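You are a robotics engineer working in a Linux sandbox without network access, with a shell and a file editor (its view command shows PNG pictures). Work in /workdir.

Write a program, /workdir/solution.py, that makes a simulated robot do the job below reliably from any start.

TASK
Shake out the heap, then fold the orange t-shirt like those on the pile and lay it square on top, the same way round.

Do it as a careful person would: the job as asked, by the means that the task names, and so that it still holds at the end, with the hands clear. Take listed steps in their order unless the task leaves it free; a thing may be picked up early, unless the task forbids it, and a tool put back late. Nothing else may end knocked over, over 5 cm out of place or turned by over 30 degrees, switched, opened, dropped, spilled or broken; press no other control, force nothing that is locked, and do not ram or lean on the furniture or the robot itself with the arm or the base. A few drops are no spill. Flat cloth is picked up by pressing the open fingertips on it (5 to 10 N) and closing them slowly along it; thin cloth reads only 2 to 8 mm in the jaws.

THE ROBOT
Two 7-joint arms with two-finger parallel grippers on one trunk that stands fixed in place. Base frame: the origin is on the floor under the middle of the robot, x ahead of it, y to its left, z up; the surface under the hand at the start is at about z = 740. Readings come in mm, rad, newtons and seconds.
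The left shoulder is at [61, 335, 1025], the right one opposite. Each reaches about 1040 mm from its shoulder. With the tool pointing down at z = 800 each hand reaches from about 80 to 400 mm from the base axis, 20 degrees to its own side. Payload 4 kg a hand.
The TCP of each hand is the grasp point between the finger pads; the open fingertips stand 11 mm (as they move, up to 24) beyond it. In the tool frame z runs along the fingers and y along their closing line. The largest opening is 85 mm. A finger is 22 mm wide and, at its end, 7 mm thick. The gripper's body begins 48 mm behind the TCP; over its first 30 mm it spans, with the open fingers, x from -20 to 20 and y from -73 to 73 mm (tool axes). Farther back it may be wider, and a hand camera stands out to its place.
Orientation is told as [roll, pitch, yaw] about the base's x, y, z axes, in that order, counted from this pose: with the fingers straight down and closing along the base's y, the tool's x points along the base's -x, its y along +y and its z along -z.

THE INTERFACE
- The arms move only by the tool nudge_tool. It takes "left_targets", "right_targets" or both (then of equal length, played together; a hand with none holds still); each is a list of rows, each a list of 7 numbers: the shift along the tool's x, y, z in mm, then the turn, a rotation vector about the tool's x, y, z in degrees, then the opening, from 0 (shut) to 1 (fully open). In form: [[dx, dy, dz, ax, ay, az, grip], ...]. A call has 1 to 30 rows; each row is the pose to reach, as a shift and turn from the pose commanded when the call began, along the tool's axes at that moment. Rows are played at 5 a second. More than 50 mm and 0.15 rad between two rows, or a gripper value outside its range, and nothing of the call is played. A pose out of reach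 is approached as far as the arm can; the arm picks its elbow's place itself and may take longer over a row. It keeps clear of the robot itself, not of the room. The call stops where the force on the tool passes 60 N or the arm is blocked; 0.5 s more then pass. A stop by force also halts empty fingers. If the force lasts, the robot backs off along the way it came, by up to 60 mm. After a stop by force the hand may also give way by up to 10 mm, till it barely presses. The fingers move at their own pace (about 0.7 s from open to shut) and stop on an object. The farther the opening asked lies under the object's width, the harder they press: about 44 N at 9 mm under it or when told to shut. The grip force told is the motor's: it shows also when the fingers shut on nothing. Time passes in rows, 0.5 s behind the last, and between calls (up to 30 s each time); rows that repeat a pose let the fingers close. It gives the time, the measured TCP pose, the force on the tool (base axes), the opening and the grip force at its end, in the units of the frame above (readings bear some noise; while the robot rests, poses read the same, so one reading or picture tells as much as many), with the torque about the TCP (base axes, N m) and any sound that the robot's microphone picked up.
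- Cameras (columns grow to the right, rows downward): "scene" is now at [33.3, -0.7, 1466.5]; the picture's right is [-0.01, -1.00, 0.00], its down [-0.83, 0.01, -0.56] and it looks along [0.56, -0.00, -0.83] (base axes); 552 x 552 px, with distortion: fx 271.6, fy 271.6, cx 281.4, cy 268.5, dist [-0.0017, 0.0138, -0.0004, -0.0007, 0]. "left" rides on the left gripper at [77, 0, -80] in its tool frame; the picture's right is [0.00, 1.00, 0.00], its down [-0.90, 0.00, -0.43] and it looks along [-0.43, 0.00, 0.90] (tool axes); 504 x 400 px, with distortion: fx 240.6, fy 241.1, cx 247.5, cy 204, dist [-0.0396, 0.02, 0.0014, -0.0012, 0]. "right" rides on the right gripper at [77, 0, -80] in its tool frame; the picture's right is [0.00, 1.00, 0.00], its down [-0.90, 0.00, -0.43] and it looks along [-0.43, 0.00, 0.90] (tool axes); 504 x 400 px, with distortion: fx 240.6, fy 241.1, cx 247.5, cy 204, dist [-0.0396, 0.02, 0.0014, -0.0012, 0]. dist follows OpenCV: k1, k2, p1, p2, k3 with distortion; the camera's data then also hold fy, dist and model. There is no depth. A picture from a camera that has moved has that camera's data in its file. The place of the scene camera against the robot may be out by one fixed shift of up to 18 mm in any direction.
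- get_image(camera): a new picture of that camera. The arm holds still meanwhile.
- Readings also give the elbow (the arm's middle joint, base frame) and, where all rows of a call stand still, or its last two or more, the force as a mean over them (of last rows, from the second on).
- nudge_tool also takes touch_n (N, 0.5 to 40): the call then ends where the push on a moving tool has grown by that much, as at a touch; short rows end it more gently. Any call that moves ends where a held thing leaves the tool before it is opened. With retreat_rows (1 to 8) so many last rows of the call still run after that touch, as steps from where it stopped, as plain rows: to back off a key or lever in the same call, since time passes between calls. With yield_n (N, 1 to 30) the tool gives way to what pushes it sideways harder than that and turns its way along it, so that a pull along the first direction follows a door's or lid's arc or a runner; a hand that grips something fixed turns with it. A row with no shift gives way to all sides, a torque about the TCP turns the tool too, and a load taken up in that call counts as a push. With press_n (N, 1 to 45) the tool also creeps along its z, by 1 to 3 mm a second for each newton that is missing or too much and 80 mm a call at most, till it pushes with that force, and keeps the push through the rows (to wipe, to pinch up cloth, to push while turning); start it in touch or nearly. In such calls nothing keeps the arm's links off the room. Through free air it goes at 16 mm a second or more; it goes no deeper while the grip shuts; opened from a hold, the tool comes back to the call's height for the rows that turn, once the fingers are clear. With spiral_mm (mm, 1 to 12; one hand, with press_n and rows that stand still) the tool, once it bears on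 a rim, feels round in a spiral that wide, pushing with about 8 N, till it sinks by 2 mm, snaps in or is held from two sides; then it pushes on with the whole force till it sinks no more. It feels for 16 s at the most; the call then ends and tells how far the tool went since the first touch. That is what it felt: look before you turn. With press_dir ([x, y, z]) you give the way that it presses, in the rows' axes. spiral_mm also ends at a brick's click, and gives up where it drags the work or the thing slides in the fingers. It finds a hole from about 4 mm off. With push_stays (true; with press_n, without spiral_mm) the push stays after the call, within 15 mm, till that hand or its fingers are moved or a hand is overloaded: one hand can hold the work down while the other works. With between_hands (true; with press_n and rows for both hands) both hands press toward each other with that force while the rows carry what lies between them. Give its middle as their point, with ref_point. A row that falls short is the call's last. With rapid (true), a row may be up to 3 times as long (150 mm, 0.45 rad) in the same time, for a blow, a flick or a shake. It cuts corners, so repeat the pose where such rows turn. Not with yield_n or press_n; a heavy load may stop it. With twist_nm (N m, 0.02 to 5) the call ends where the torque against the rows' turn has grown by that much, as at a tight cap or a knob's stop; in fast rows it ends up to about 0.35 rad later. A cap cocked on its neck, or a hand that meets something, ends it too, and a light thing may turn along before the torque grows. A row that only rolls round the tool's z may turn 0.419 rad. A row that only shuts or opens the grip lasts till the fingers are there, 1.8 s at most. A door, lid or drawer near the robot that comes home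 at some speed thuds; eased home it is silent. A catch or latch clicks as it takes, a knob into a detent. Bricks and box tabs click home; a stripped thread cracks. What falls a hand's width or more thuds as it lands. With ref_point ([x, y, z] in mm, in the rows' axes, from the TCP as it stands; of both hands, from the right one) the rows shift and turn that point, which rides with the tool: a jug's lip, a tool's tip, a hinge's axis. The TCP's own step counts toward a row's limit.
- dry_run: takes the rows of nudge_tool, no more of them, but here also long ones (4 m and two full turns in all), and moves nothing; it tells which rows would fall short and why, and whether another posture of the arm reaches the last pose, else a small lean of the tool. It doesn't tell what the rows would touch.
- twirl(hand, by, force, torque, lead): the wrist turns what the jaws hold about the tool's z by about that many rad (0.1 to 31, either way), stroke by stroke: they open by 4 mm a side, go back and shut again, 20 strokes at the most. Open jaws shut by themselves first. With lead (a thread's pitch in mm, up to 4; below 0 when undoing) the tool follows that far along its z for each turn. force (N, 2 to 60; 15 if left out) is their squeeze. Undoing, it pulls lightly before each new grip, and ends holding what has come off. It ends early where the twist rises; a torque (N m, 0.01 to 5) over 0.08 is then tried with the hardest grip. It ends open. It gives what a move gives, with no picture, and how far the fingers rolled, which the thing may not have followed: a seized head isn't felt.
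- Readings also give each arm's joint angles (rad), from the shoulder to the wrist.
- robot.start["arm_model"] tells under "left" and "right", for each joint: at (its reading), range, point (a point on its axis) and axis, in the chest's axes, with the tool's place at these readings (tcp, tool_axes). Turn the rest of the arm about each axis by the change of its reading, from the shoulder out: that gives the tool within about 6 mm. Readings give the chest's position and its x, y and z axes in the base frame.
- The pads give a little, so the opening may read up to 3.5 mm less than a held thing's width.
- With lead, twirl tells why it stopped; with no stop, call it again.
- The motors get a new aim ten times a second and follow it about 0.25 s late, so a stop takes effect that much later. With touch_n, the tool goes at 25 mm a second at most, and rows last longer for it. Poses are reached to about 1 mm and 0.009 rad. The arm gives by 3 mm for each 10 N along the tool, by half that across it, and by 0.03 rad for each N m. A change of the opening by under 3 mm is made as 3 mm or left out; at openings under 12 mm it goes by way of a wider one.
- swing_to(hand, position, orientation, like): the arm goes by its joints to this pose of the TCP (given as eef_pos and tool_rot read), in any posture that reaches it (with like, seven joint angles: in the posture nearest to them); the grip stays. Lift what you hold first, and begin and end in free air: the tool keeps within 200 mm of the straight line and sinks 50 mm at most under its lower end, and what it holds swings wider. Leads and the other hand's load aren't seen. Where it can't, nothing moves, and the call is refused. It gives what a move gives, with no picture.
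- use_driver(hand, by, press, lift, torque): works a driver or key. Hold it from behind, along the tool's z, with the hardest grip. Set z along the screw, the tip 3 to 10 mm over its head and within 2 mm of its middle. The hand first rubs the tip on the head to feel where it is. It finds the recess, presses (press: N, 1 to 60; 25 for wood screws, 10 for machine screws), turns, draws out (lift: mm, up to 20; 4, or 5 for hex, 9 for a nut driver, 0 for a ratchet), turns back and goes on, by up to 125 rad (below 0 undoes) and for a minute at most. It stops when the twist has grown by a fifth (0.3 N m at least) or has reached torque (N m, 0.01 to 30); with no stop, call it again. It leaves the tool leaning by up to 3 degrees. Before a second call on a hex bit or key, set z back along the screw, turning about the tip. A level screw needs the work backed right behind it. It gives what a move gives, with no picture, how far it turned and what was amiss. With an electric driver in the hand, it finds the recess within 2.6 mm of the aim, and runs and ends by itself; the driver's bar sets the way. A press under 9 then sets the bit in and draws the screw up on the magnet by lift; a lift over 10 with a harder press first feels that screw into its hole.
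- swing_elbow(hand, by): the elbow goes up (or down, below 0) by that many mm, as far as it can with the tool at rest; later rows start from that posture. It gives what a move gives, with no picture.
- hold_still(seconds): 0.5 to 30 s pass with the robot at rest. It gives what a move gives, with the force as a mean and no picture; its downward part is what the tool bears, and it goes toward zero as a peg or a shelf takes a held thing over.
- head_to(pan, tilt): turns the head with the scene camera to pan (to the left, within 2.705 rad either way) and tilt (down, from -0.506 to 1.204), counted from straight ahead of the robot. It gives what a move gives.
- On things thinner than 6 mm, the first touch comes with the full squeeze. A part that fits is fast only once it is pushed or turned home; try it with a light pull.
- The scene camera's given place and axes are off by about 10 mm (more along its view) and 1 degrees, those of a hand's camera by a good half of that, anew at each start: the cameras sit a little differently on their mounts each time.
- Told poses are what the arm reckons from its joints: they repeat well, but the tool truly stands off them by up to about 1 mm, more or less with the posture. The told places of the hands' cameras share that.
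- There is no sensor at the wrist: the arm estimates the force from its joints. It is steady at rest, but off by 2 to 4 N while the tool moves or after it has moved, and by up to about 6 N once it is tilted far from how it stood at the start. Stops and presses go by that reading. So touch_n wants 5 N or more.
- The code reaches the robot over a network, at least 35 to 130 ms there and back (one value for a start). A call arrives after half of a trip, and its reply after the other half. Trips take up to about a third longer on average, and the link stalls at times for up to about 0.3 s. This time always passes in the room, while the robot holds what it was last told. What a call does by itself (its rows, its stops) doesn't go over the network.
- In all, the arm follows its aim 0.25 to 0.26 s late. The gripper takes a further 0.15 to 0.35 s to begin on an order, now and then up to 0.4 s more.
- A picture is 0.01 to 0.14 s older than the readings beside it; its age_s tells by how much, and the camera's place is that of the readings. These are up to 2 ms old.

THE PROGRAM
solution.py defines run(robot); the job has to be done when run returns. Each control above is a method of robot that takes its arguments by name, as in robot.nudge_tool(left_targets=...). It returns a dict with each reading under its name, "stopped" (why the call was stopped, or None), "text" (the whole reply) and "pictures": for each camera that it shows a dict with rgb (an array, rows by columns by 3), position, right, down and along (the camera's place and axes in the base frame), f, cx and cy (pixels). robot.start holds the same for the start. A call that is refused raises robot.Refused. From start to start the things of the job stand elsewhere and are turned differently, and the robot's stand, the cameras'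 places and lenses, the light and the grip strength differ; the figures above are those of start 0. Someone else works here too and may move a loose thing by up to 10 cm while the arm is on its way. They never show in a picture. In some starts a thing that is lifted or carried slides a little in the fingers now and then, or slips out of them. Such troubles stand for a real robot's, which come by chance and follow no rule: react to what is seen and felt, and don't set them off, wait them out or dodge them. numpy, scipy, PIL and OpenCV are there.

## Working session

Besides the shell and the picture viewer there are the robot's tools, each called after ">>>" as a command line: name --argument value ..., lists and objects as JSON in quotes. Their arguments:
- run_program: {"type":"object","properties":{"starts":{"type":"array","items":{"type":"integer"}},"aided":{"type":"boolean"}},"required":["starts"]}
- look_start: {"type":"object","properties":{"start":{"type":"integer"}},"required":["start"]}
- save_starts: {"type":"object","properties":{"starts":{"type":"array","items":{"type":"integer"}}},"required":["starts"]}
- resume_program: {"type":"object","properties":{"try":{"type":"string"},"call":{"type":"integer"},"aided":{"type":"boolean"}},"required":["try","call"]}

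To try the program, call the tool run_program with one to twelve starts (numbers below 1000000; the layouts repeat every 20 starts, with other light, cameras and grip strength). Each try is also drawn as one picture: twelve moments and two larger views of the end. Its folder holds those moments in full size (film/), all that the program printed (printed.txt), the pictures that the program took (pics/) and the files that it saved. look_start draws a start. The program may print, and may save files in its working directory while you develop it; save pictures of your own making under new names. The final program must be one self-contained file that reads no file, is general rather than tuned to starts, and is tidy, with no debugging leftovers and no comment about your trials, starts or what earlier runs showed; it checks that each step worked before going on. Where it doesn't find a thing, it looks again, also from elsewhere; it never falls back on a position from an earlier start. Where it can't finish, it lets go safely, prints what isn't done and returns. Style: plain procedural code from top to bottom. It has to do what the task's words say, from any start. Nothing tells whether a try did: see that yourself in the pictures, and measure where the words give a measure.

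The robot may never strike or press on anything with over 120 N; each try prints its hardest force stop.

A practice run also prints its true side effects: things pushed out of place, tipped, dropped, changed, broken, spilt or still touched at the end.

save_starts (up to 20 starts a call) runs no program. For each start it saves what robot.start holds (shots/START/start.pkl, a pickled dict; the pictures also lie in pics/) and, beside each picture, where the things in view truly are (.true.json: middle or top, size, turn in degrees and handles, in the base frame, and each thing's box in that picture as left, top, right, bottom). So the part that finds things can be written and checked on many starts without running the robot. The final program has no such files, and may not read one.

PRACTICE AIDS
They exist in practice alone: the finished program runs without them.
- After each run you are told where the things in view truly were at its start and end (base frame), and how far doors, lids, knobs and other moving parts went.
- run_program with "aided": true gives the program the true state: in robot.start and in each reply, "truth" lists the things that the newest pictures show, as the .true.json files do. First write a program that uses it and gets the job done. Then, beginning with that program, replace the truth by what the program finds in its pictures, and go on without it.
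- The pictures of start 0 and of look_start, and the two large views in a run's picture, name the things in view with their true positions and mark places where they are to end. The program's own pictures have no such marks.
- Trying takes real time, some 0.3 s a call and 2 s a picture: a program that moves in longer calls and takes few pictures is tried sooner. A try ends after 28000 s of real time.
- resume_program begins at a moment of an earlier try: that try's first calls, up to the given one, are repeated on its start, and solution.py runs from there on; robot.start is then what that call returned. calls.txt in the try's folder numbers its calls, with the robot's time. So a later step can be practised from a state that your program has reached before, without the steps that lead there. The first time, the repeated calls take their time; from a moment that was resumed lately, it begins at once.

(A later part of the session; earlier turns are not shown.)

```bash
cd /workdir/w; cat d_open.py e_fold.py keys.py v1.py dev.py mk
```

```text
# ---------------------------------------------------------------- looking round

def wake_up(robot):
    """Bring the arms into their working posture, calibrate the cameras and find the pile."""
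    state.update(robot=robot, reading=robot.start, pose={}, held=[], mount={camera: np.zeros(6) for camera in CAMERAS})
    for hand in HANDS:
        state["pose"][hand] = np.r_[measured(hand), 1]
    views = [labelled(robot.start["pictures"][hand], hand) for hand in HANDS]
    robot.head_to(pan=0, tilt=0.78)
    swing(LEFT, pose_at(LEFT, [430, 400, 1220], 0))
    swing(RIGHT, pose_at(RIGHT, [430, -300, 1220], 0))
    for left, right, yaw in ((400, 100, 0), (-120, -420, 0), (470, -470, 90)):
        move({hand: pose_at(hand, [420, y, 1220], -SIDE[hand] * yaw, 0) for hand, y in zip(HANDS, (left, right))}, rest=1)
        views += [picture(hand) for hand in HANDS]
    views.append(picture("scene"))
    marks = calibrate(views)
    pile, _ = cloth_on_table(views[-2:], teal, TABLE + 38)
    on_pile = marks[np.linalg.norm(marks[:, :2] - pile.mean(axis=0), axis=1) < 110, 2]
    state["pile top"] = np.median(on_pile) if len(on_pile) > 2 else TABLE + 38
    state["pile"] = rectangle(pile, 0)
    state["lane"] = np.clip(pile[:, 1].max() + 300, 35, 80)


def look_at_pile():
    """Pictures of the pile from right above it."""
    middle = state["pile"][0]
    move({LEFT: [shifted(LEFT, (0, 0, 60)), pose_at(LEFT, [450, 200, 1150], 0)],
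          RIGHT: [shifted(RIGHT, (0, 0, 60)), pose_at(RIGHT, [middle[0] - 30, middle[1], 1300], 0, 0, (15, 0))]}, rest=1)
    return [picture(RIGHT)]


def survey():
    """Pictures of the table's middle, with the empty hands raised."""
    move({hand: [shifted(hand, (0, 0, 30)), shifted(hand, (0, 0, 90)),
                 pose_at(hand, [480, state["lane"] + SIDE[hand] * 150, 1280], 0, 0, (25, 0))] for hand in HANDS}, 600, rest=1)
    for hand in HANDS:
        unwind(hand)
    return [picture(camera) for camera in CAMERAS]


def level_at(point):
    """The height of what the cloth lies on at a point."""
    middle, angle, length, width = state["pile"]
    along, across = local(point, middle, angle)
    return state["pile top"] if abs(along) < length / 2 + 30 and abs(across) < width / 2 + 30 else TABLE


# ---------------------------------------------------------------- shaking out

def shake(hands, stroke):
    move({hand: [shifted(hand, np.multiply(stroke, share)) for share in (1, 1, 0, 0, 1, 1, 0)] for hand in hands}, 720, rest=4)


def take_heap(views):
    """Pinch the lying shirt where it sticks out farthest."""
    points, _ = cloth_on_table(views, agreement=0.9)
    free = points[(abs(points[:, 1] - state["lane"]) < 240) & (abs(points[:, 0] - 540) < 270)]
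    if len(free) < 500:
        free = points
    outward = free - points.mean(axis=0)
    direction = unit(outward[np.argmax(np.linalg.norm(outward, axis=1))])
    spot = extremity(free, direction) - 8 * direction
    hand = LEFT if spot[1] > 0 else RIGHT
    yaw = np.clip(azimuth(hand, spot), -45, 45)
    move({OTHER[hand]: pose_at(OTHER[hand], [430, -SIDE[hand] * 380, 1150], 0)})
    pinch({hand: pinch_pose(hand, [*spot, level_at(spot) + 16], yaw, 0.6)})


def take_end(hand, direction):
    """Pinch the end of the shirt that trails on the table below the hand's camera."""
    points, _ = cloth_on_table([picture(hand)], level=TABLE + 8)
    spot = extremity(points, direction)
    pinch({hand: pinch_pose(hand, [*spot, level_at(spot) + 12], 0, 0.5)})


def take_lowest(holder):
    """Shake the shirt from one hand, trail its lowest end over the table and pinch that with the other."""
    hand, side = OTHER[holder], -SIDE[holder]
    x, y, top = 480, state["lane"] + side * 90, 1540
    park = pose_at(hand, [430, y + side * 300, 1150], 0, 0.5)
    move({holder: [shifted(holder, (0, 0, 80)), tips_at(holder, [x, y - side * 100, max(1250, tips(holder)[2])], 0),
                   tips_at(holder, [x, y, top], 0)],
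          hand: [shifted(hand, (0, 0, 80)), park, park]}, 600)
    shake([holder], (0, 0, -110))
    unwind(hand)
    length = top - cloth_in_air(x)[0][:, 1].min()
    laid = np.clip(length - 150, 80, 260)
    move({holder: [tips_at(holder, [x, y, TABLE + length + 30]),
                   tips_at(holder, [x, y - side * (laid + 90), max(TABLE + length - laid, TABLE + 100)])],
          hand: [park, pose_at(hand, [x - 60, y + side * 40, 1200], 0, 0, (8, 0))]}, 380, rest=1)
    take_end(hand, [0, side])


def hold_up():
    """Stretch and shake the shirt between both hands; returns its outline and whether its print shows."""
    x, top, apart = 660, 1410, 0.98 * span()
    move(joined({hand: [shifted(hand, (0, 0, 40))] for hand in HANDS}, abreast([[x, 0, top]], apart)))
    play(abreast([[x, 0, top]], min(apart + 330, 790)), 100, touch_n=7)
    if len(state["held"]) < 2:
        raise Trouble("the shirt slipped out of the fingers")
    move(abreast([[x, 0, top]], span() - 8))
    shake(HANDS, (-100, 0, 0))
    outline, printed = cloth_in_air(x)
    return np.c_[outline[:, 0], top - outline[:, 1]], printed


def take_apex(hand, depth, y):
    """Trail the hanging flap over the table; one hand lets go and pinches the flap's tip."""
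    laid = min(260, depth - 140)
    move(abreast([[680, 0, TABLE + depth + 30], [610 - laid, 0, TABLE + depth - laid]], span() - 30), 340)
    let_go([hand], 0.6)
    move({hand: [shifted(hand, (0, 0, 100)), pose_at(hand, [570, y, 1200], 0, 0, (10, 0))]}, rest=1)
    take_end(hand, [1, 0])


def lay_towards(depth, y):
    """Lay the hanging shirt down with its lower edge at the far side of the table."""
    apart, middle = span() - 10, state["lane"] - 25 - y
    middle = min(middle, 380 - apart / 2)
    move(joined(abreast([[800, middle, TABLE + depth + 40]], apart), abreast([[800, middle, TABLE + depth + 39]], apart),
                abreast([[400, middle, TABLE + depth - 350]], apart), abreast([[290, middle, TABLE + 70]], min(apart, 520))), 300)
    let_go(HANDS)


def take_hem(hem):
    """Pinch both corners of the hem. If it lies along x, the left hand takes the far one."""
    angle, corners = hem
    inward = unit(corners[0] - corners[1])
    spots = [corner - 20 * heading(angle) - side * 20 * inward for side, corner in zip((1, -1), corners)]
    yaw = wrap(bearing(inward) - 90 + 20, 180) - 20
    spots.sort(key=lambda spot: -spot @ heading(yaw + 90))
    pinch({hand: pinch_pose(hand, [*spot, level_at(spot) + 10], yaw, 0.5) for hand, spot in zip(HANDS, spots)})


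def turn_round():
    """Put the hem down a quarter turn round, so that the hands can take it the other way about."""
    apart, y, length = span(), state["lane"], SHIRT_LENGTH - 15
    move(joined(abreast([[560, y, TABLE + length + 50]], apart, 45), abreast([[490, y + 30, TABLE + length + 30]], apart, 90)), 400, rest=2)
    move(abreast([[490, y + 245, TABLE + length - 215], [490, y - 65, TABLE + 90], [490, y - 160, TABLE + 14]], apart, 90), 300)
    let_go(HANDS, 0.4)


def lay_away():
    """Lay the shirt, held by its hem, on its front with the collar towards the robot."""
    apart, y, length = span(), state["lane"], SHIRT_LENGTH - 15
    move(abreast([[260, y, TABLE + length + 35]], apart), 350, rest=LAY_REST)
    move(abreast([[360, y, TABLE + length - 55], [810, y, TABLE + 120], [900, y, TABLE + 12]], apart), 240)
    let_go(HANDS, 0.4)


def regrip():
    """Judge from the way the shirt hangs between both hands what to take next."""
    if span() < 250:
        return let_go(state["held"][:1], 0.6)
    outline, printed = hold_up()
    y, depth = outline[outline[:, 1].argmax()]
    bottom = outline[outline[:, 1] > depth - 90, 0]
    nearer = LEFT if y > 0 else RIGHT
    square = depth > 490 and np.ptp(bottom) > 380
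    if span() > 680 and not square and depth > 300:
        take_apex(nearer, depth, y)
    elif depth > 480 and span() > SHIRT_WIDTH + 30:
        lay_towards(depth, (bottom.min() + bottom.max()) / 2 if square else 0)
    elif square:
        turn_round() if printed else lay_away()
    elif np.ptp(bottom) < 230 and abs(np.hypot(span() / 2 - abs(y), depth) - SHIRT_WIDTH + 15) < 45:
        take_apex(OTHER[nearer], depth, y)
    else:
        let_go(state["held"][:1], 0.6)


def open_out():
    """Regrip the shirt until it lies flat on its front; returns its points and its middle line."""
    hem_tries = 0
    for _ in range(40):
        try:
            if len(state["held"]) == 2:
                regrip()
            elif state["held"]:
                take_lowest(state["held"][0])
            else:
                views = survey()
                points, printed = cloth_on_table(views)
                hem = find_hem(points)
                line = hem and not printed and lies_flat(points, hem)
                if line:
                    return points, line
                hem_tries = hem_tries + 1 if hem and hem_tries < 4 else 0
                take_hem(hem) if hem_tries else take_heap(views)
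        except Trouble as trouble:
            print("While shaking out:", trouble)
            free = [hand for hand in HANDS if hand not in state["held"]]
            if free:
                let_go(free)
    raise Trouble("the shirt would not open out")


# ---------------------------------------------------------------- folding

def fold_side(far, points, origin, angle):
    """Turn one side of the shirt over about a line. The far hand takes the hem, the other the sleeve."""
    near, side = OTHER[far], SIDE[far]
    along, outward = heading(angle), side * heading(angle + 90)
    corner = points[np.argmax(points @ (along + outward))]
    hem = corner - 22 * along
    hem += outward * (((points[abs((points - hem) @ along) < 8] - hem) @ outward).max() - 16)
    upper = points[(points - corner) @ along < -0.5 * SHIRT_LENGTH]
    spots = {far: hem, near: extremity(upper, outward - 0.45 * along)}
    poses = {far: pinch_pose(far, [*spots[far], TABLE + 10], angle, 0.5),
             near: pinch_pose(near, [*spots[near], TABLE + 14], angle + side * 90, 0.5, 26)}
    move({far: poses[far] + [0, 0, 170, 0, 0, 0, 0], near: poses[near] + [*(-150 * outward), 170, 0, 0, 0, 0]})
    pinch(poses, {far: -outward})
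    ways = {}
    for hand, height in ((far, 18), (near, 28)):
        start = tips(hand)[:2]
        reach = (start - origin) @ outward - FOLD_ALLOWANCE[hand == far]
        pull = 4 * along * (1 if hand == far else -1)
        ways[hand] = [tips_at(hand, [*(start + pull + reach * (np.cos(turn) - 1) * outward),
                                     TABLE + 6 + (height - 6) * turn / np.pi + 0.8 * reach * np.sin(turn)], lean=poses[hand][3:5])
                      for turn in np.radians([40, 80, 120, 155, 180])]
    move(ways, 200)
    let_go(HANDS, 0.3)
    move({hand: [shifted(hand, [*(-FOLD_SWEEP * outward), 12]), shifted(hand, [*(-FOLD_SWEEP * outward), 90])] for hand in HANDS}, 240)


def folded_edge(points, origin, angle, side):
    """The line of a folded edge, which must be straight."""
    along, _ = local(points, origin, angle)
    places, *edges = slices(points, origin, angle, along.min() + 60, along.max() - 20)
    edge = edges[side > 0]
    if np.ptp(edge - np.polyval(np.polyfit(places, edge, 1), places)) > STRAIGHT:
        raise Trouble("a side fold is crooked")
    return fitted(origin, angle, places, edge)


def fold_sides(points, line):
    """Fold both sides in to the width of the pile; returns the points of the strip."""
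    width = state["pile"][3] - 4
    origin, angle = line
    fold_side(LEFT, points, placed_on(origin, angle, 0, width / 2), angle)
    points, _ = cloth_on_table(survey(), level=TABLE + 6)
    origin, angle = folded_edge(points, origin, angle, 1)
    fold_side(RIGHT, points, placed_on(origin, angle, 0, -width), angle)
    points, _ = cloth_on_table(survey(), level=TABLE + 8)
    folded_edge(points, origin, angle, -1)
    return points


def take_shoulders(points):
    """Pinch the strip through all its layers beside the collar; returns its length below the fingers."""
    middle, angle, length, width = rectangle(points, 0)
    along, across = local(points, middle, angle)
    poses, anchors = {}, {}
    for hand in HANDS:
        side = SIDE[hand]
        if GRIP == "along":
            y = side * (width / 2 - 36)
            spot = placed_on(middle, angle, along[abs(across - y) < 12].min() + 20, y)
            poses[hand] = pinch_pose(hand, [*spot, TABLE + 16], angle - side * 90, 0.65, {LEFT: 10, RIGHT: 20}[hand])
            anchors[hand] = heading(angle)
        else:
            y = side * (width / 2 - 22)
            spot = placed_on(middle, angle, along[abs(across - y + side * 20) < 12].min() + 22, y)
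            poses[hand] = pinch_pose(hand, [*spot, TABLE + 16], angle, 0.65)
            anchors[hand] = -side * heading(angle + 90)
    move({hand: pose + [0, SIDE[hand] * 40, 170, 0, 0, 0, 0] for hand, pose in poses.items()})
    pinch(poses, anchors)
    return {hand: np.subtract(local(tips(hand)[:2], middle, angle), [-length / 2, 0]) for hand in HANDS}, angle, length


def stack(points):
    """Hang the strip by its shoulders and lay it on the pile there and back, which folds the hem under."""
    state["pile"] = middle, angle, length, _ = rectangle(cloth_on_table(look_at_pile(), teal, state["pile top"])[0], state["pile"][1])
    grips, turn, strip = take_shoulders(points)
    inset = np.mean([grips[hand][0] for hand in HANDS])
    below = strip - inset
    yaws = {hand: state["pose"][hand][5] - turn for hand in HANDS}

    def way(origin, angle, level, stops, leans):
        return {hand: [tips_at(hand, [*placed_on(origin, angle, along, grips[hand][1] + SIDE[hand] * 2), level + height],
                               angle + yaws[hand], lean=leans[hand]) for along, height in stops] for hand in HANDS}

    start = np.mean([tips(hand)[:2] - grips[hand][1] * heading(turn + 90) for hand in HANDS], axis=0)
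    clear = state["pile top"] - TABLE + below + 40
    move(way(start, turn, TABLE, [(15, 60), (130, 260), (300, 480), (330, clear)], {hand: state["pose"][hand][3:5] for hand in HANDS}), 300)
    dev("strip hangs")
    leans = {LEFT: (0, -30), RIGHT: (0, -18)}
    far, near = length / 2 - 4, -length / 2 + 4
    hem = near + strip - (far - near) - HEM_ALLOWANCE
    move(way(middle, angle, state["pile top"], [(hem + 15, below + 35)], leans), 220, rest=4)
    dev("over pile")
    turning = below - (hem - near)
    move(way(middle, angle, state["pile top"], [(hem - 5, below), (hem - 50, below - 35), (near - 15, turning - 10)], leans), 160)
    dev("hem laid")
    move(way(middle, angle, state["pile top"], [(near + 70, turning - 60), (far - inset - 110, 125), (far - inset - 25, 50), (far - inset, 32)], leans), 160)
    dev("top laid")
    let_go(HANDS, 0.3)
    dev("released")
    sweep = STACK_SWEEP * heading(angle)
    move({hand: [shifted(hand, [*sweep, 8]), shifted(hand, [*sweep, 80])] for hand in HANDS}, 150)


def faults():
    """What is wrong with the shirt on the pile."""
    middle, angle, length, width = state["pile"]
    points, printed = cloth_on_table(look_at_pile(), level=state["pile top"] + 14)
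    along, across = local(points, middle, angle)
    overhang = np.array([along.max(), -along.min(), across.max(), -across.min()]) - np.repeat([length, width], 2) / 2
    dev(f"overhang {overhang} fill {len(points) * CELL ** 2 / (np.ptp(along) * np.ptp(across)):.2f} printed {printed}")
    found = []
    if not printed:
        found.append("its front is not on top")
    if abs(overhang).max() > 25 or max(abs(overhang[:2].sum()), abs(overhang[2:].sum())) > 25:
        found.append("it does not match the edges of the pile")
    return found


def run(robot):
    wake_up(robot)
    for _ in range(ROUNDS):
        try:
            stack(fold_sides(*open_out()))
            amiss = faults()
        except Trouble as trouble:
            amiss = [str(trouble)]
            let_go(HANDS)
        if not amiss:
            print("The shirt is folded and lies on the pile.")
            return
        print("Not done:", "; ".join(amiss))

KEYS = {(449, 102): 0, (441, 132): 1, (436, 145): 2, (452, 84): 3, (408, 213): 4, (446, 112): 5, (430, 162): 6, (432, 156): 7, (506, 199): 8, (444, 118): 9, (448, 102): 10, (447, 110): 11, (438, 140): 12, (426, 174): 13, (434, 152): 14, (453, 84): 15, (437, 144): 16, (427, 168): 17, (428, 166): 18, (440, 134): 19}

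TRACED = "wake_up calibrate look_at_pile survey shake take_heap take_end take_lowest hold_up take_apex lay_towards take_hem turn_round lay_away fold_side folded_edge take_shoulders stack faults pinch let_go find_hem lies_flat rectangle cloth_on_table"
TIME_CAP, ROUNDS, STRAIGHT = 400, 1, 60
FOLD_ALLOWANCE, HEM_ALLOWANCE = (10, 10), 15
def dev(what):
    log("  DEV", what)
    for c in {"strip hangs": ["scene", "scene"], "over pile": ["scene"] * 3, "hem laid": ["scene", RIGHT], "top laid": CAMERAS, "released": HANDS}.get(what, []):
        picture(c)
    if what.startswith("overhang"):
        print(what)
        c = state["pile"][0]
        move({LEFT: pose_at(LEFT, [c[0], c[1] + 420, 980], -90, 0, (0, -45)), RIGHT: pose_at(RIGHT, [c[0] - 40, c[1], 1130], 0, 0, (12, 0))})
        for c in CAMERAS: picture(c)
def vary(robot):
    import pickle
    global GRIP, LAY_REST, FOLD_SWEEP, STACK_SWEEP
    k = KEYS.get(tuple(np.round(robot.start["left_eef_pos"][:2]).astype(int)), 0)
    GRIP = ("along", "across")[k % 2]; STACK_SWEEP = (25, 0)[k // 2 % 2]; FOLD_SWEEP = (0, 15)[k % 3 == 0]; LAY_REST = (4, 0)[k % 4 in (1, 2)]
    print("variant", k, GRIP, STACK_SWEEP, FOLD_SWEEP, LAY_REST); log("variant", k, GRIP, STACK_SWEEP, FOLD_SWEEP, LAY_REST)

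# ---------------------------------------------------------------- DEV
import time, json, sys, traceback
np.set_printoptions(precision=1, suppress=True, linewidth=200, threshold=24)
LOG = open("log.txt", "w")
STACK = []
def log(*a):
    print(*a, file=LOG, flush=True)
class TimeUp(BaseException):
    pass

class Spy:
    def __init__(self, robot):
        self.r = robot; self.start = robot.start; self.Refused = robot.Refused; self.n = 0; self.t0 = time.time(); self.t = 0
    def __getattr__(self, name):
        def call(**kw):
            if self.t > TIME_CAP and name != "get_image":
                raise TimeUp
            r = getattr(self.r, name)(**kw)
            self.n += 1; self.t = r.get("time_s") or self.t
            who = STACK[::-1][:2]
            s = f"#{self.n} [{self.t}|{time.time()-self.t0:.0f}] {'<'.join(who)}"
            if name == "get_image":
                s += " shot " + kw["camera"]
                p = r["pictures"][kw["camera"]]
                cv2.imwrite(f"c{self.n:03d}_{kw['camera']}.png", p["rgb"][..., ::-1])
                json.dump({k: (np.asarray(v).tolist()) for k, v in p.items() if k != "rgb"} | {"who": STACK, "t": self.t, "tips": {h: tips(h).tolist() for h in HANDS}, "opening": {h: state["reading"][h + "_opening"] for h in HANDS}, "truth": r.get("truth"), "mount": {c: state["mount"][c].tolist() for c in CAMERAS}}, open(f"c{self.n:03d}_{kw['camera']}.json", "w"))
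                for t in r.get("truth") or []:
                    state.setdefault("truth", {})[t["name"]] = t
                    if "orange" in t["name"] and "own_corners" in t:
                        s += f" own {np.array(t['own_corners'], int).tolist()} neck {t['neck']} open {t['lies_open']} top {t['top_z']}"
            elif "left_eef_pos" in r:
                state["reading"] = r
                for h in HANDS:
                    if name != "nudge_tool" or h + "_targets" in kw:
                        s += f" |{h[0]} {measured(h).round().astype(int).tolist()} F{np.round(r[h+'_contact_force']).astype(int).tolist()} o{r[h+'_opening']} g{r[h+'_grasp_force']:.0f}"
                if name == "nudge_tool": s += f" rows {len(kw.get('left_targets') or kw.get('right_targets'))}"
                else: s += " " + name
                s += " J" + " ".join(str(np.round(r[h + "_joint angles"][:3], 1).tolist()).replace(" ", "") for h in HANDS)
                if r["right_elbow"][1] < -520: s += f" ELBOW {r['right_elbow']}"
                extra = [l[:190] for l in r["text"].split("\n") if not l.startswith(("left_", "right_", "chest", "head", "time", "left j", "right j", "truth", "stops so", "hardest"))]
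                if extra: s += f"\n      !! {extra} J {r['left_joint angles']} {r['right_joint angles']}"
            log(s)
            return r
        return call

def brief(v):
    if isinstance(v, np.ndarray) and v.size > 24: return f"<{len(v)} pts {v.min(0)}..{v.max(0)}>"
    if isinstance(v, dict): return "{" + ", ".join(f"{k}: {brief(x)}" for k, x in v.items()) + "}" if "rgb" not in v else "view"
    if isinstance(v, (tuple, list)): return "(" + ", ".join(brief(x) for x in v) + ")"
    if isinstance(v, (float, np.floating)): return f"{v:.1f}"
    return str(v)

def traced(f):
    def g(*a, **k):
        STACK.append(f.__name__)
        try:
            if f.__name__ in ARGS: log(f"  > {f.__name__}{brief(a)}")
            r = f(*a, **k)
            if r is not None and f.__name__ not in ("survey", "look_at_pile"): log(f"  < {f.__name__} = {brief(r)}" + (f" span {span():.0f}" if f.__name__ == "hold_up" else ""))
            return r
        except Trouble as e:
            if not getattr(e, "seen", 0): e.seen = 1; log(f"  TROUBLE in {f.__name__}: {e}")
            raise
        finally:
            STACK.pop()
    return g
ARGS = "take_apex lay_towards fold_side take_hem take_lowest pinch".split()
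for _n in TRACED.split():
    globals()[_n] = traced(globals()[_n])

_run = run
def run(robot):
    vary(robot)
    try:
        _run(Spy(robot))
    except TimeUp:
        print("TIME CAP")
    except Exception:
        traceback.print_exc(file=LOG); print(traceback.format_exc()[-600:])
    log("mount", state["mount"], "pile", brief(state.get("pile")), state.get("pile top"), "truth", state.get("truth", {}).get("folded teal t-shirt"))
#!/bin/bash
cd /workdir/w; cat "$@" > ../solution.py; python3 -m py_compile ../solution.py && date
```

View /workdir/start0/pics/000_scene.png

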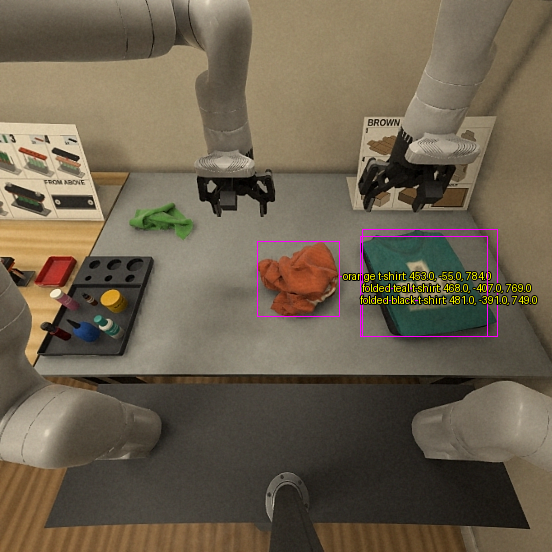

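```bash
cd /workdir/w; cat pl.py seq.py tmp/p3.py tmp/p4.py tmp/p5.py sheet.py; cat tmp/piles.txt; ls /workdir/runs; ls /workdir/runs/008_start4 | head -80; nproc; free -g
```

```text
import sys; sys.path.insert(0,'/workdir/w')
from tl import *
g=lib('a_head.py','b_arm.py','c_eye.py')
globals().update({k:v for k,v in g.items() if not k.startswith('__')})
np.set_printoptions(precision=1,suppress=True,linewidth=200)
R='/workdir/runs/'
def pics(run,k):
    out=[]
    for f in sorted(glob.glob(R+f'{run}_start{k}/c*.png')):
        j=json.load(open(f[:-4]+'.json')); out.append((f,j))
    return out
def V(f):
    v=view(f); state['mount']={c:np.array(x) for c,x in v['mount'].items()}; return v
def top(f,level,box,scale=1.0,label=None):
    "rectified picture of box (x0,x1,y0,y1) at scale px/mm"
    v=V(f); x0,x1,y0,y1=box
    ys,xs=np.meshgrid(np.arange(y1,y0,-1/scale),np.arange(x1,x0,-1/scale))
    im=sampled(v,v['rgb'],np.dstack([xs,ys,np.full(xs.shape,float(level))])).copy()
    cv2.putText(im,label or f.split('/')[-2][4:]+' '+f.split('/')[-1][:-4],(3,12),0,0.42,(255,255,0),1)
    return im
def P(xy,box,scale): return (int((box[3]-xy[1])*scale),int((box[1]-xy[0])*scale))
def truth(j,name='orange'):
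    return next((t for t in j['truth'] or [] if name in t['name']),None)
def starts(run): return sorted(int(d.split('start')[-1]) for d in glob.glob(R+f'{run}_start*'))
import sys,re,glob
run=sys.argv[1]
for d in sorted(glob.glob(f'/workdir/runs/{run}_start*'),key=lambda d:int(d.split('start')[-1])):
    out=[];t=''
    for l in open(d+'/log.txt'):
        m=re.match(r'#(\d+) \[([\d.]+)\|(\d+)\] (\S*)',l)
        if m:
            t=f'#{m[1]}@{float(m[2]):.0f}'; w=m[4].split('<')[-1]; w0=m[4].split('<')[0]
            if w in('take_heap','turn_round','lay_away','take_shoulders','stack','faults','fold_across','carry') and w not in (out[-1] if out else '') : out.append(w+t)
        if l.startswith('  > ') and 'pinch' not in l: out.append(l[4:].split('(')[0].replace('take_','')+'('+(l.split('(',1)[1][:1] if 'hem' not in l and 'towards' not in l else '')+')')
        if l.startswith('  < hold_up'):
            m=re.search(r'\.\.\[ *(\S+) +(\S+)\]>, (\w)\w+\) span (\d+)',l); out.append(f'H[s{m[4]} d{m[2][:-1]} {m[3]}]{t}')
        if 'TROUBLE' in l: out.append('!'+l.strip()[11:50]+t)
    print(d.split('/')[-1][4:],' '.join(out),t)
import sys; sys.path.insert(0,'/workdir/w')
from pl import *
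run=sys.argv[1]; ks=[int(a) for a in sys.argv[2:]]
ims=[]
for k in ks:
    S=[f for f,j in pics(run,k) if j['who'][-1:]==['survey'] and 'scene' in f][-3:]
    ims+=[top(f,745,(170,1000,-330,430),0.6) for f in S]
ims=[np.vstack(ims[i:i+3]) for i in range(0,len(ims),3)]
save('/workdir/w/tmp/o.png',np.hstack(ims))
import sys; sys.path.insert(0,'/workdir/w')
from pl import *
run=sys.argv[1]; ks=[int(a) for a in sys.argv[2:]]
ims=[]
for k in ks:
    S=[f for f,j in pics(run,k) if j['who'][-1:]==['stack'] and 'scene' in f]
    row=[]
    for f,b in zip([S[1],S[4],S[5],S[6]],[(110,450,0,340),(212,552,0,340),(212,552,60,400),(272,552,120,400)]):
        a=cv2.imread(f)[b[2]:b[3],b[0]:b[1],::-1]; a=cv2.resize(a,(460,460),interpolation=cv2.INTER_CUBIC); cv2.putText(a,f[-22:-4],(3,12),0,0.42,(255,255,0),1); row.append(a)
    ims+=row
save('/workdir/w/tmp/o.png',sheet(ims,4))
import sys; sys.path.insert(0,'/workdir/w')
from pl import *
run='008'
L=[(0,43),(0,56),(0,71),(1,43),(1,56),(1,71),(6,56),(6,72),(2,52),(2,84),(1,95),(6,110),(4,43),(4,56),(8,56),(8,70),(8,86),(11,71)]
ims=[]
for k,n in L:
    f=R+f'{run}_start{k}/c{n:03d}_scene.png'; v=V(f)
    ys,zs=np.meshgrid(np.arange(460,-460,-3.),np.arange(1500,640,-3.))
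    im=sampled(v,v['rgb'],np.dstack([np.full(ys.shape,660),ys,zs])).copy(); cv2.putText(im,f'{k} #{n}',(3,12),0,0.45,(255,255,0),1); ims.append(im)
save('/workdir/w/tmp/o1.png',sheet(ims,6))
ims=[]
for k in starts(run):
    P_=pics(run,k); 
    S=[f for f,j in P_ if j['who'][-1:]==['survey'] and 'scene' in f]
    ims+=[top(f,745,(170,1000,-450,450),0.33) for f in (S[1:4] if k in(1,2,6,8) else S[1:2] if k in (4,7) else S[1:3])]
save('/workdir/w/tmp/o2.png',sheet(ims,6))
import sys,glob,cv2,numpy as np,os
# usage: sheet.py out cols size files...
out,cols,size=sys.argv[1],int(sys.argv[2]),int(sys.argv[3])
ims=[]
for f in sys.argv[4:]:
    a=cv2.imread(f); s=size/max(a.shape[:2]); a=cv2.resize(a,None,fx=s,fy=s,interpolation=cv2.INTER_AREA if s<1 else cv2.INTER_CUBIC)
    b=np.zeros((size,size,3),np.uint8); b[:a.shape[0],:a.shape[1]]=a[:size,:size]
    parts=f.split('/'); lab=[p for p in parts if 'start' in p][:1]+[parts[-1][:-4]]
    cv2.putText(b,' '.join(lab),(3,12),0,0.42,(0,255,255),1); ims.append(b)
while len(ims)%cols: ims.append(ims[0]*0)
cv2.imwrite(out,np.vstack([np.hstack(ims[i:i+cols]) for i in range(0,len(ims),cols)]))
0 (468,-407),9
1 (409,-481),-8
2 (423,-502),-9
3 (493,-452),10
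4 (485,-545),3
5 (429,-512),1
6 (483,-487),12
7 (497,-506),-6
8 (506,-469),-4
10 (481,-508),1
11 (450,-528),6
12 (394,-401),4
13 (447,-470),10
14 (470,-463),-12
15 (476,-522),-2
16 (504,-395),-11
18 (496,-471),-16
19 (484,-431),19
002_start4
003_start0
004_start0
004_start1
004_start4
005_start0
005_start1
005_start2
005_start3
005_start4
005_start5
005_start6
005_start7
006_start6
007_start6
008_start0
008_start1
008_start10
008_start11
008_start19
008_start2
008_start3
008_start4
008_start5
008_start6
008_start7
008_start8
c005_left.json
c005_left.png
c006_right.json
c006_right.png
c008_left.json
c008_left.png
c009_right.json
c009_right.png
c011_left.json
c011_left.png
c012_right.json
c012_right.png
c013_scene.json
c013_scene.png
c015_left.json
c015_left.png
c016_right.json
c016_right.png
c017_scene.json
c017_scene.png
c023_scene.json
c023_scene.png
c025_left.json
c025_left.png
c032_scene.json
c032_scene.png
c036_left.json
c036_left.png
c043_scene.json
c043_scene.png
c047_left.json
c047_left.png
c048_right.json
c048_right.png
c049_scene.json
c049_scene.png
c056_scene.json
c056_scene.png
c061_left.json
c061_left.png
c062_right.json
c062_right.png
c063_scene.json
c063_scene.png
c071_left.json
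c071_left.png
c072_right.json
c072_right.png
c073_scene.json
c073_scene.png
c081_left.json
c081_left.png
c082_right.json
c082_right.png
c083_scene.json
c083_scene.png
c085_right.json
c085_right.png
c090_scene.json
c090_scene.png
c091_scene.json
c091_scene.png
c094_scene.json
c094_scene.png
c095_scene.json
c095_scene.png
c096_scene.json
c096_scene.png
c098_scene.json
c098_scene.png
c099_right.json
c099_right.png
c101_left.json
c101_left.png
c102_right.json
c102_right.png
c103_scene.json
c103_scene.png
c105_left.json
c105_left.png
2
               total        used        free      shared  buff/cache   available
Mem:               3           0           3           0           0           3
Swap:              0           0           0
```

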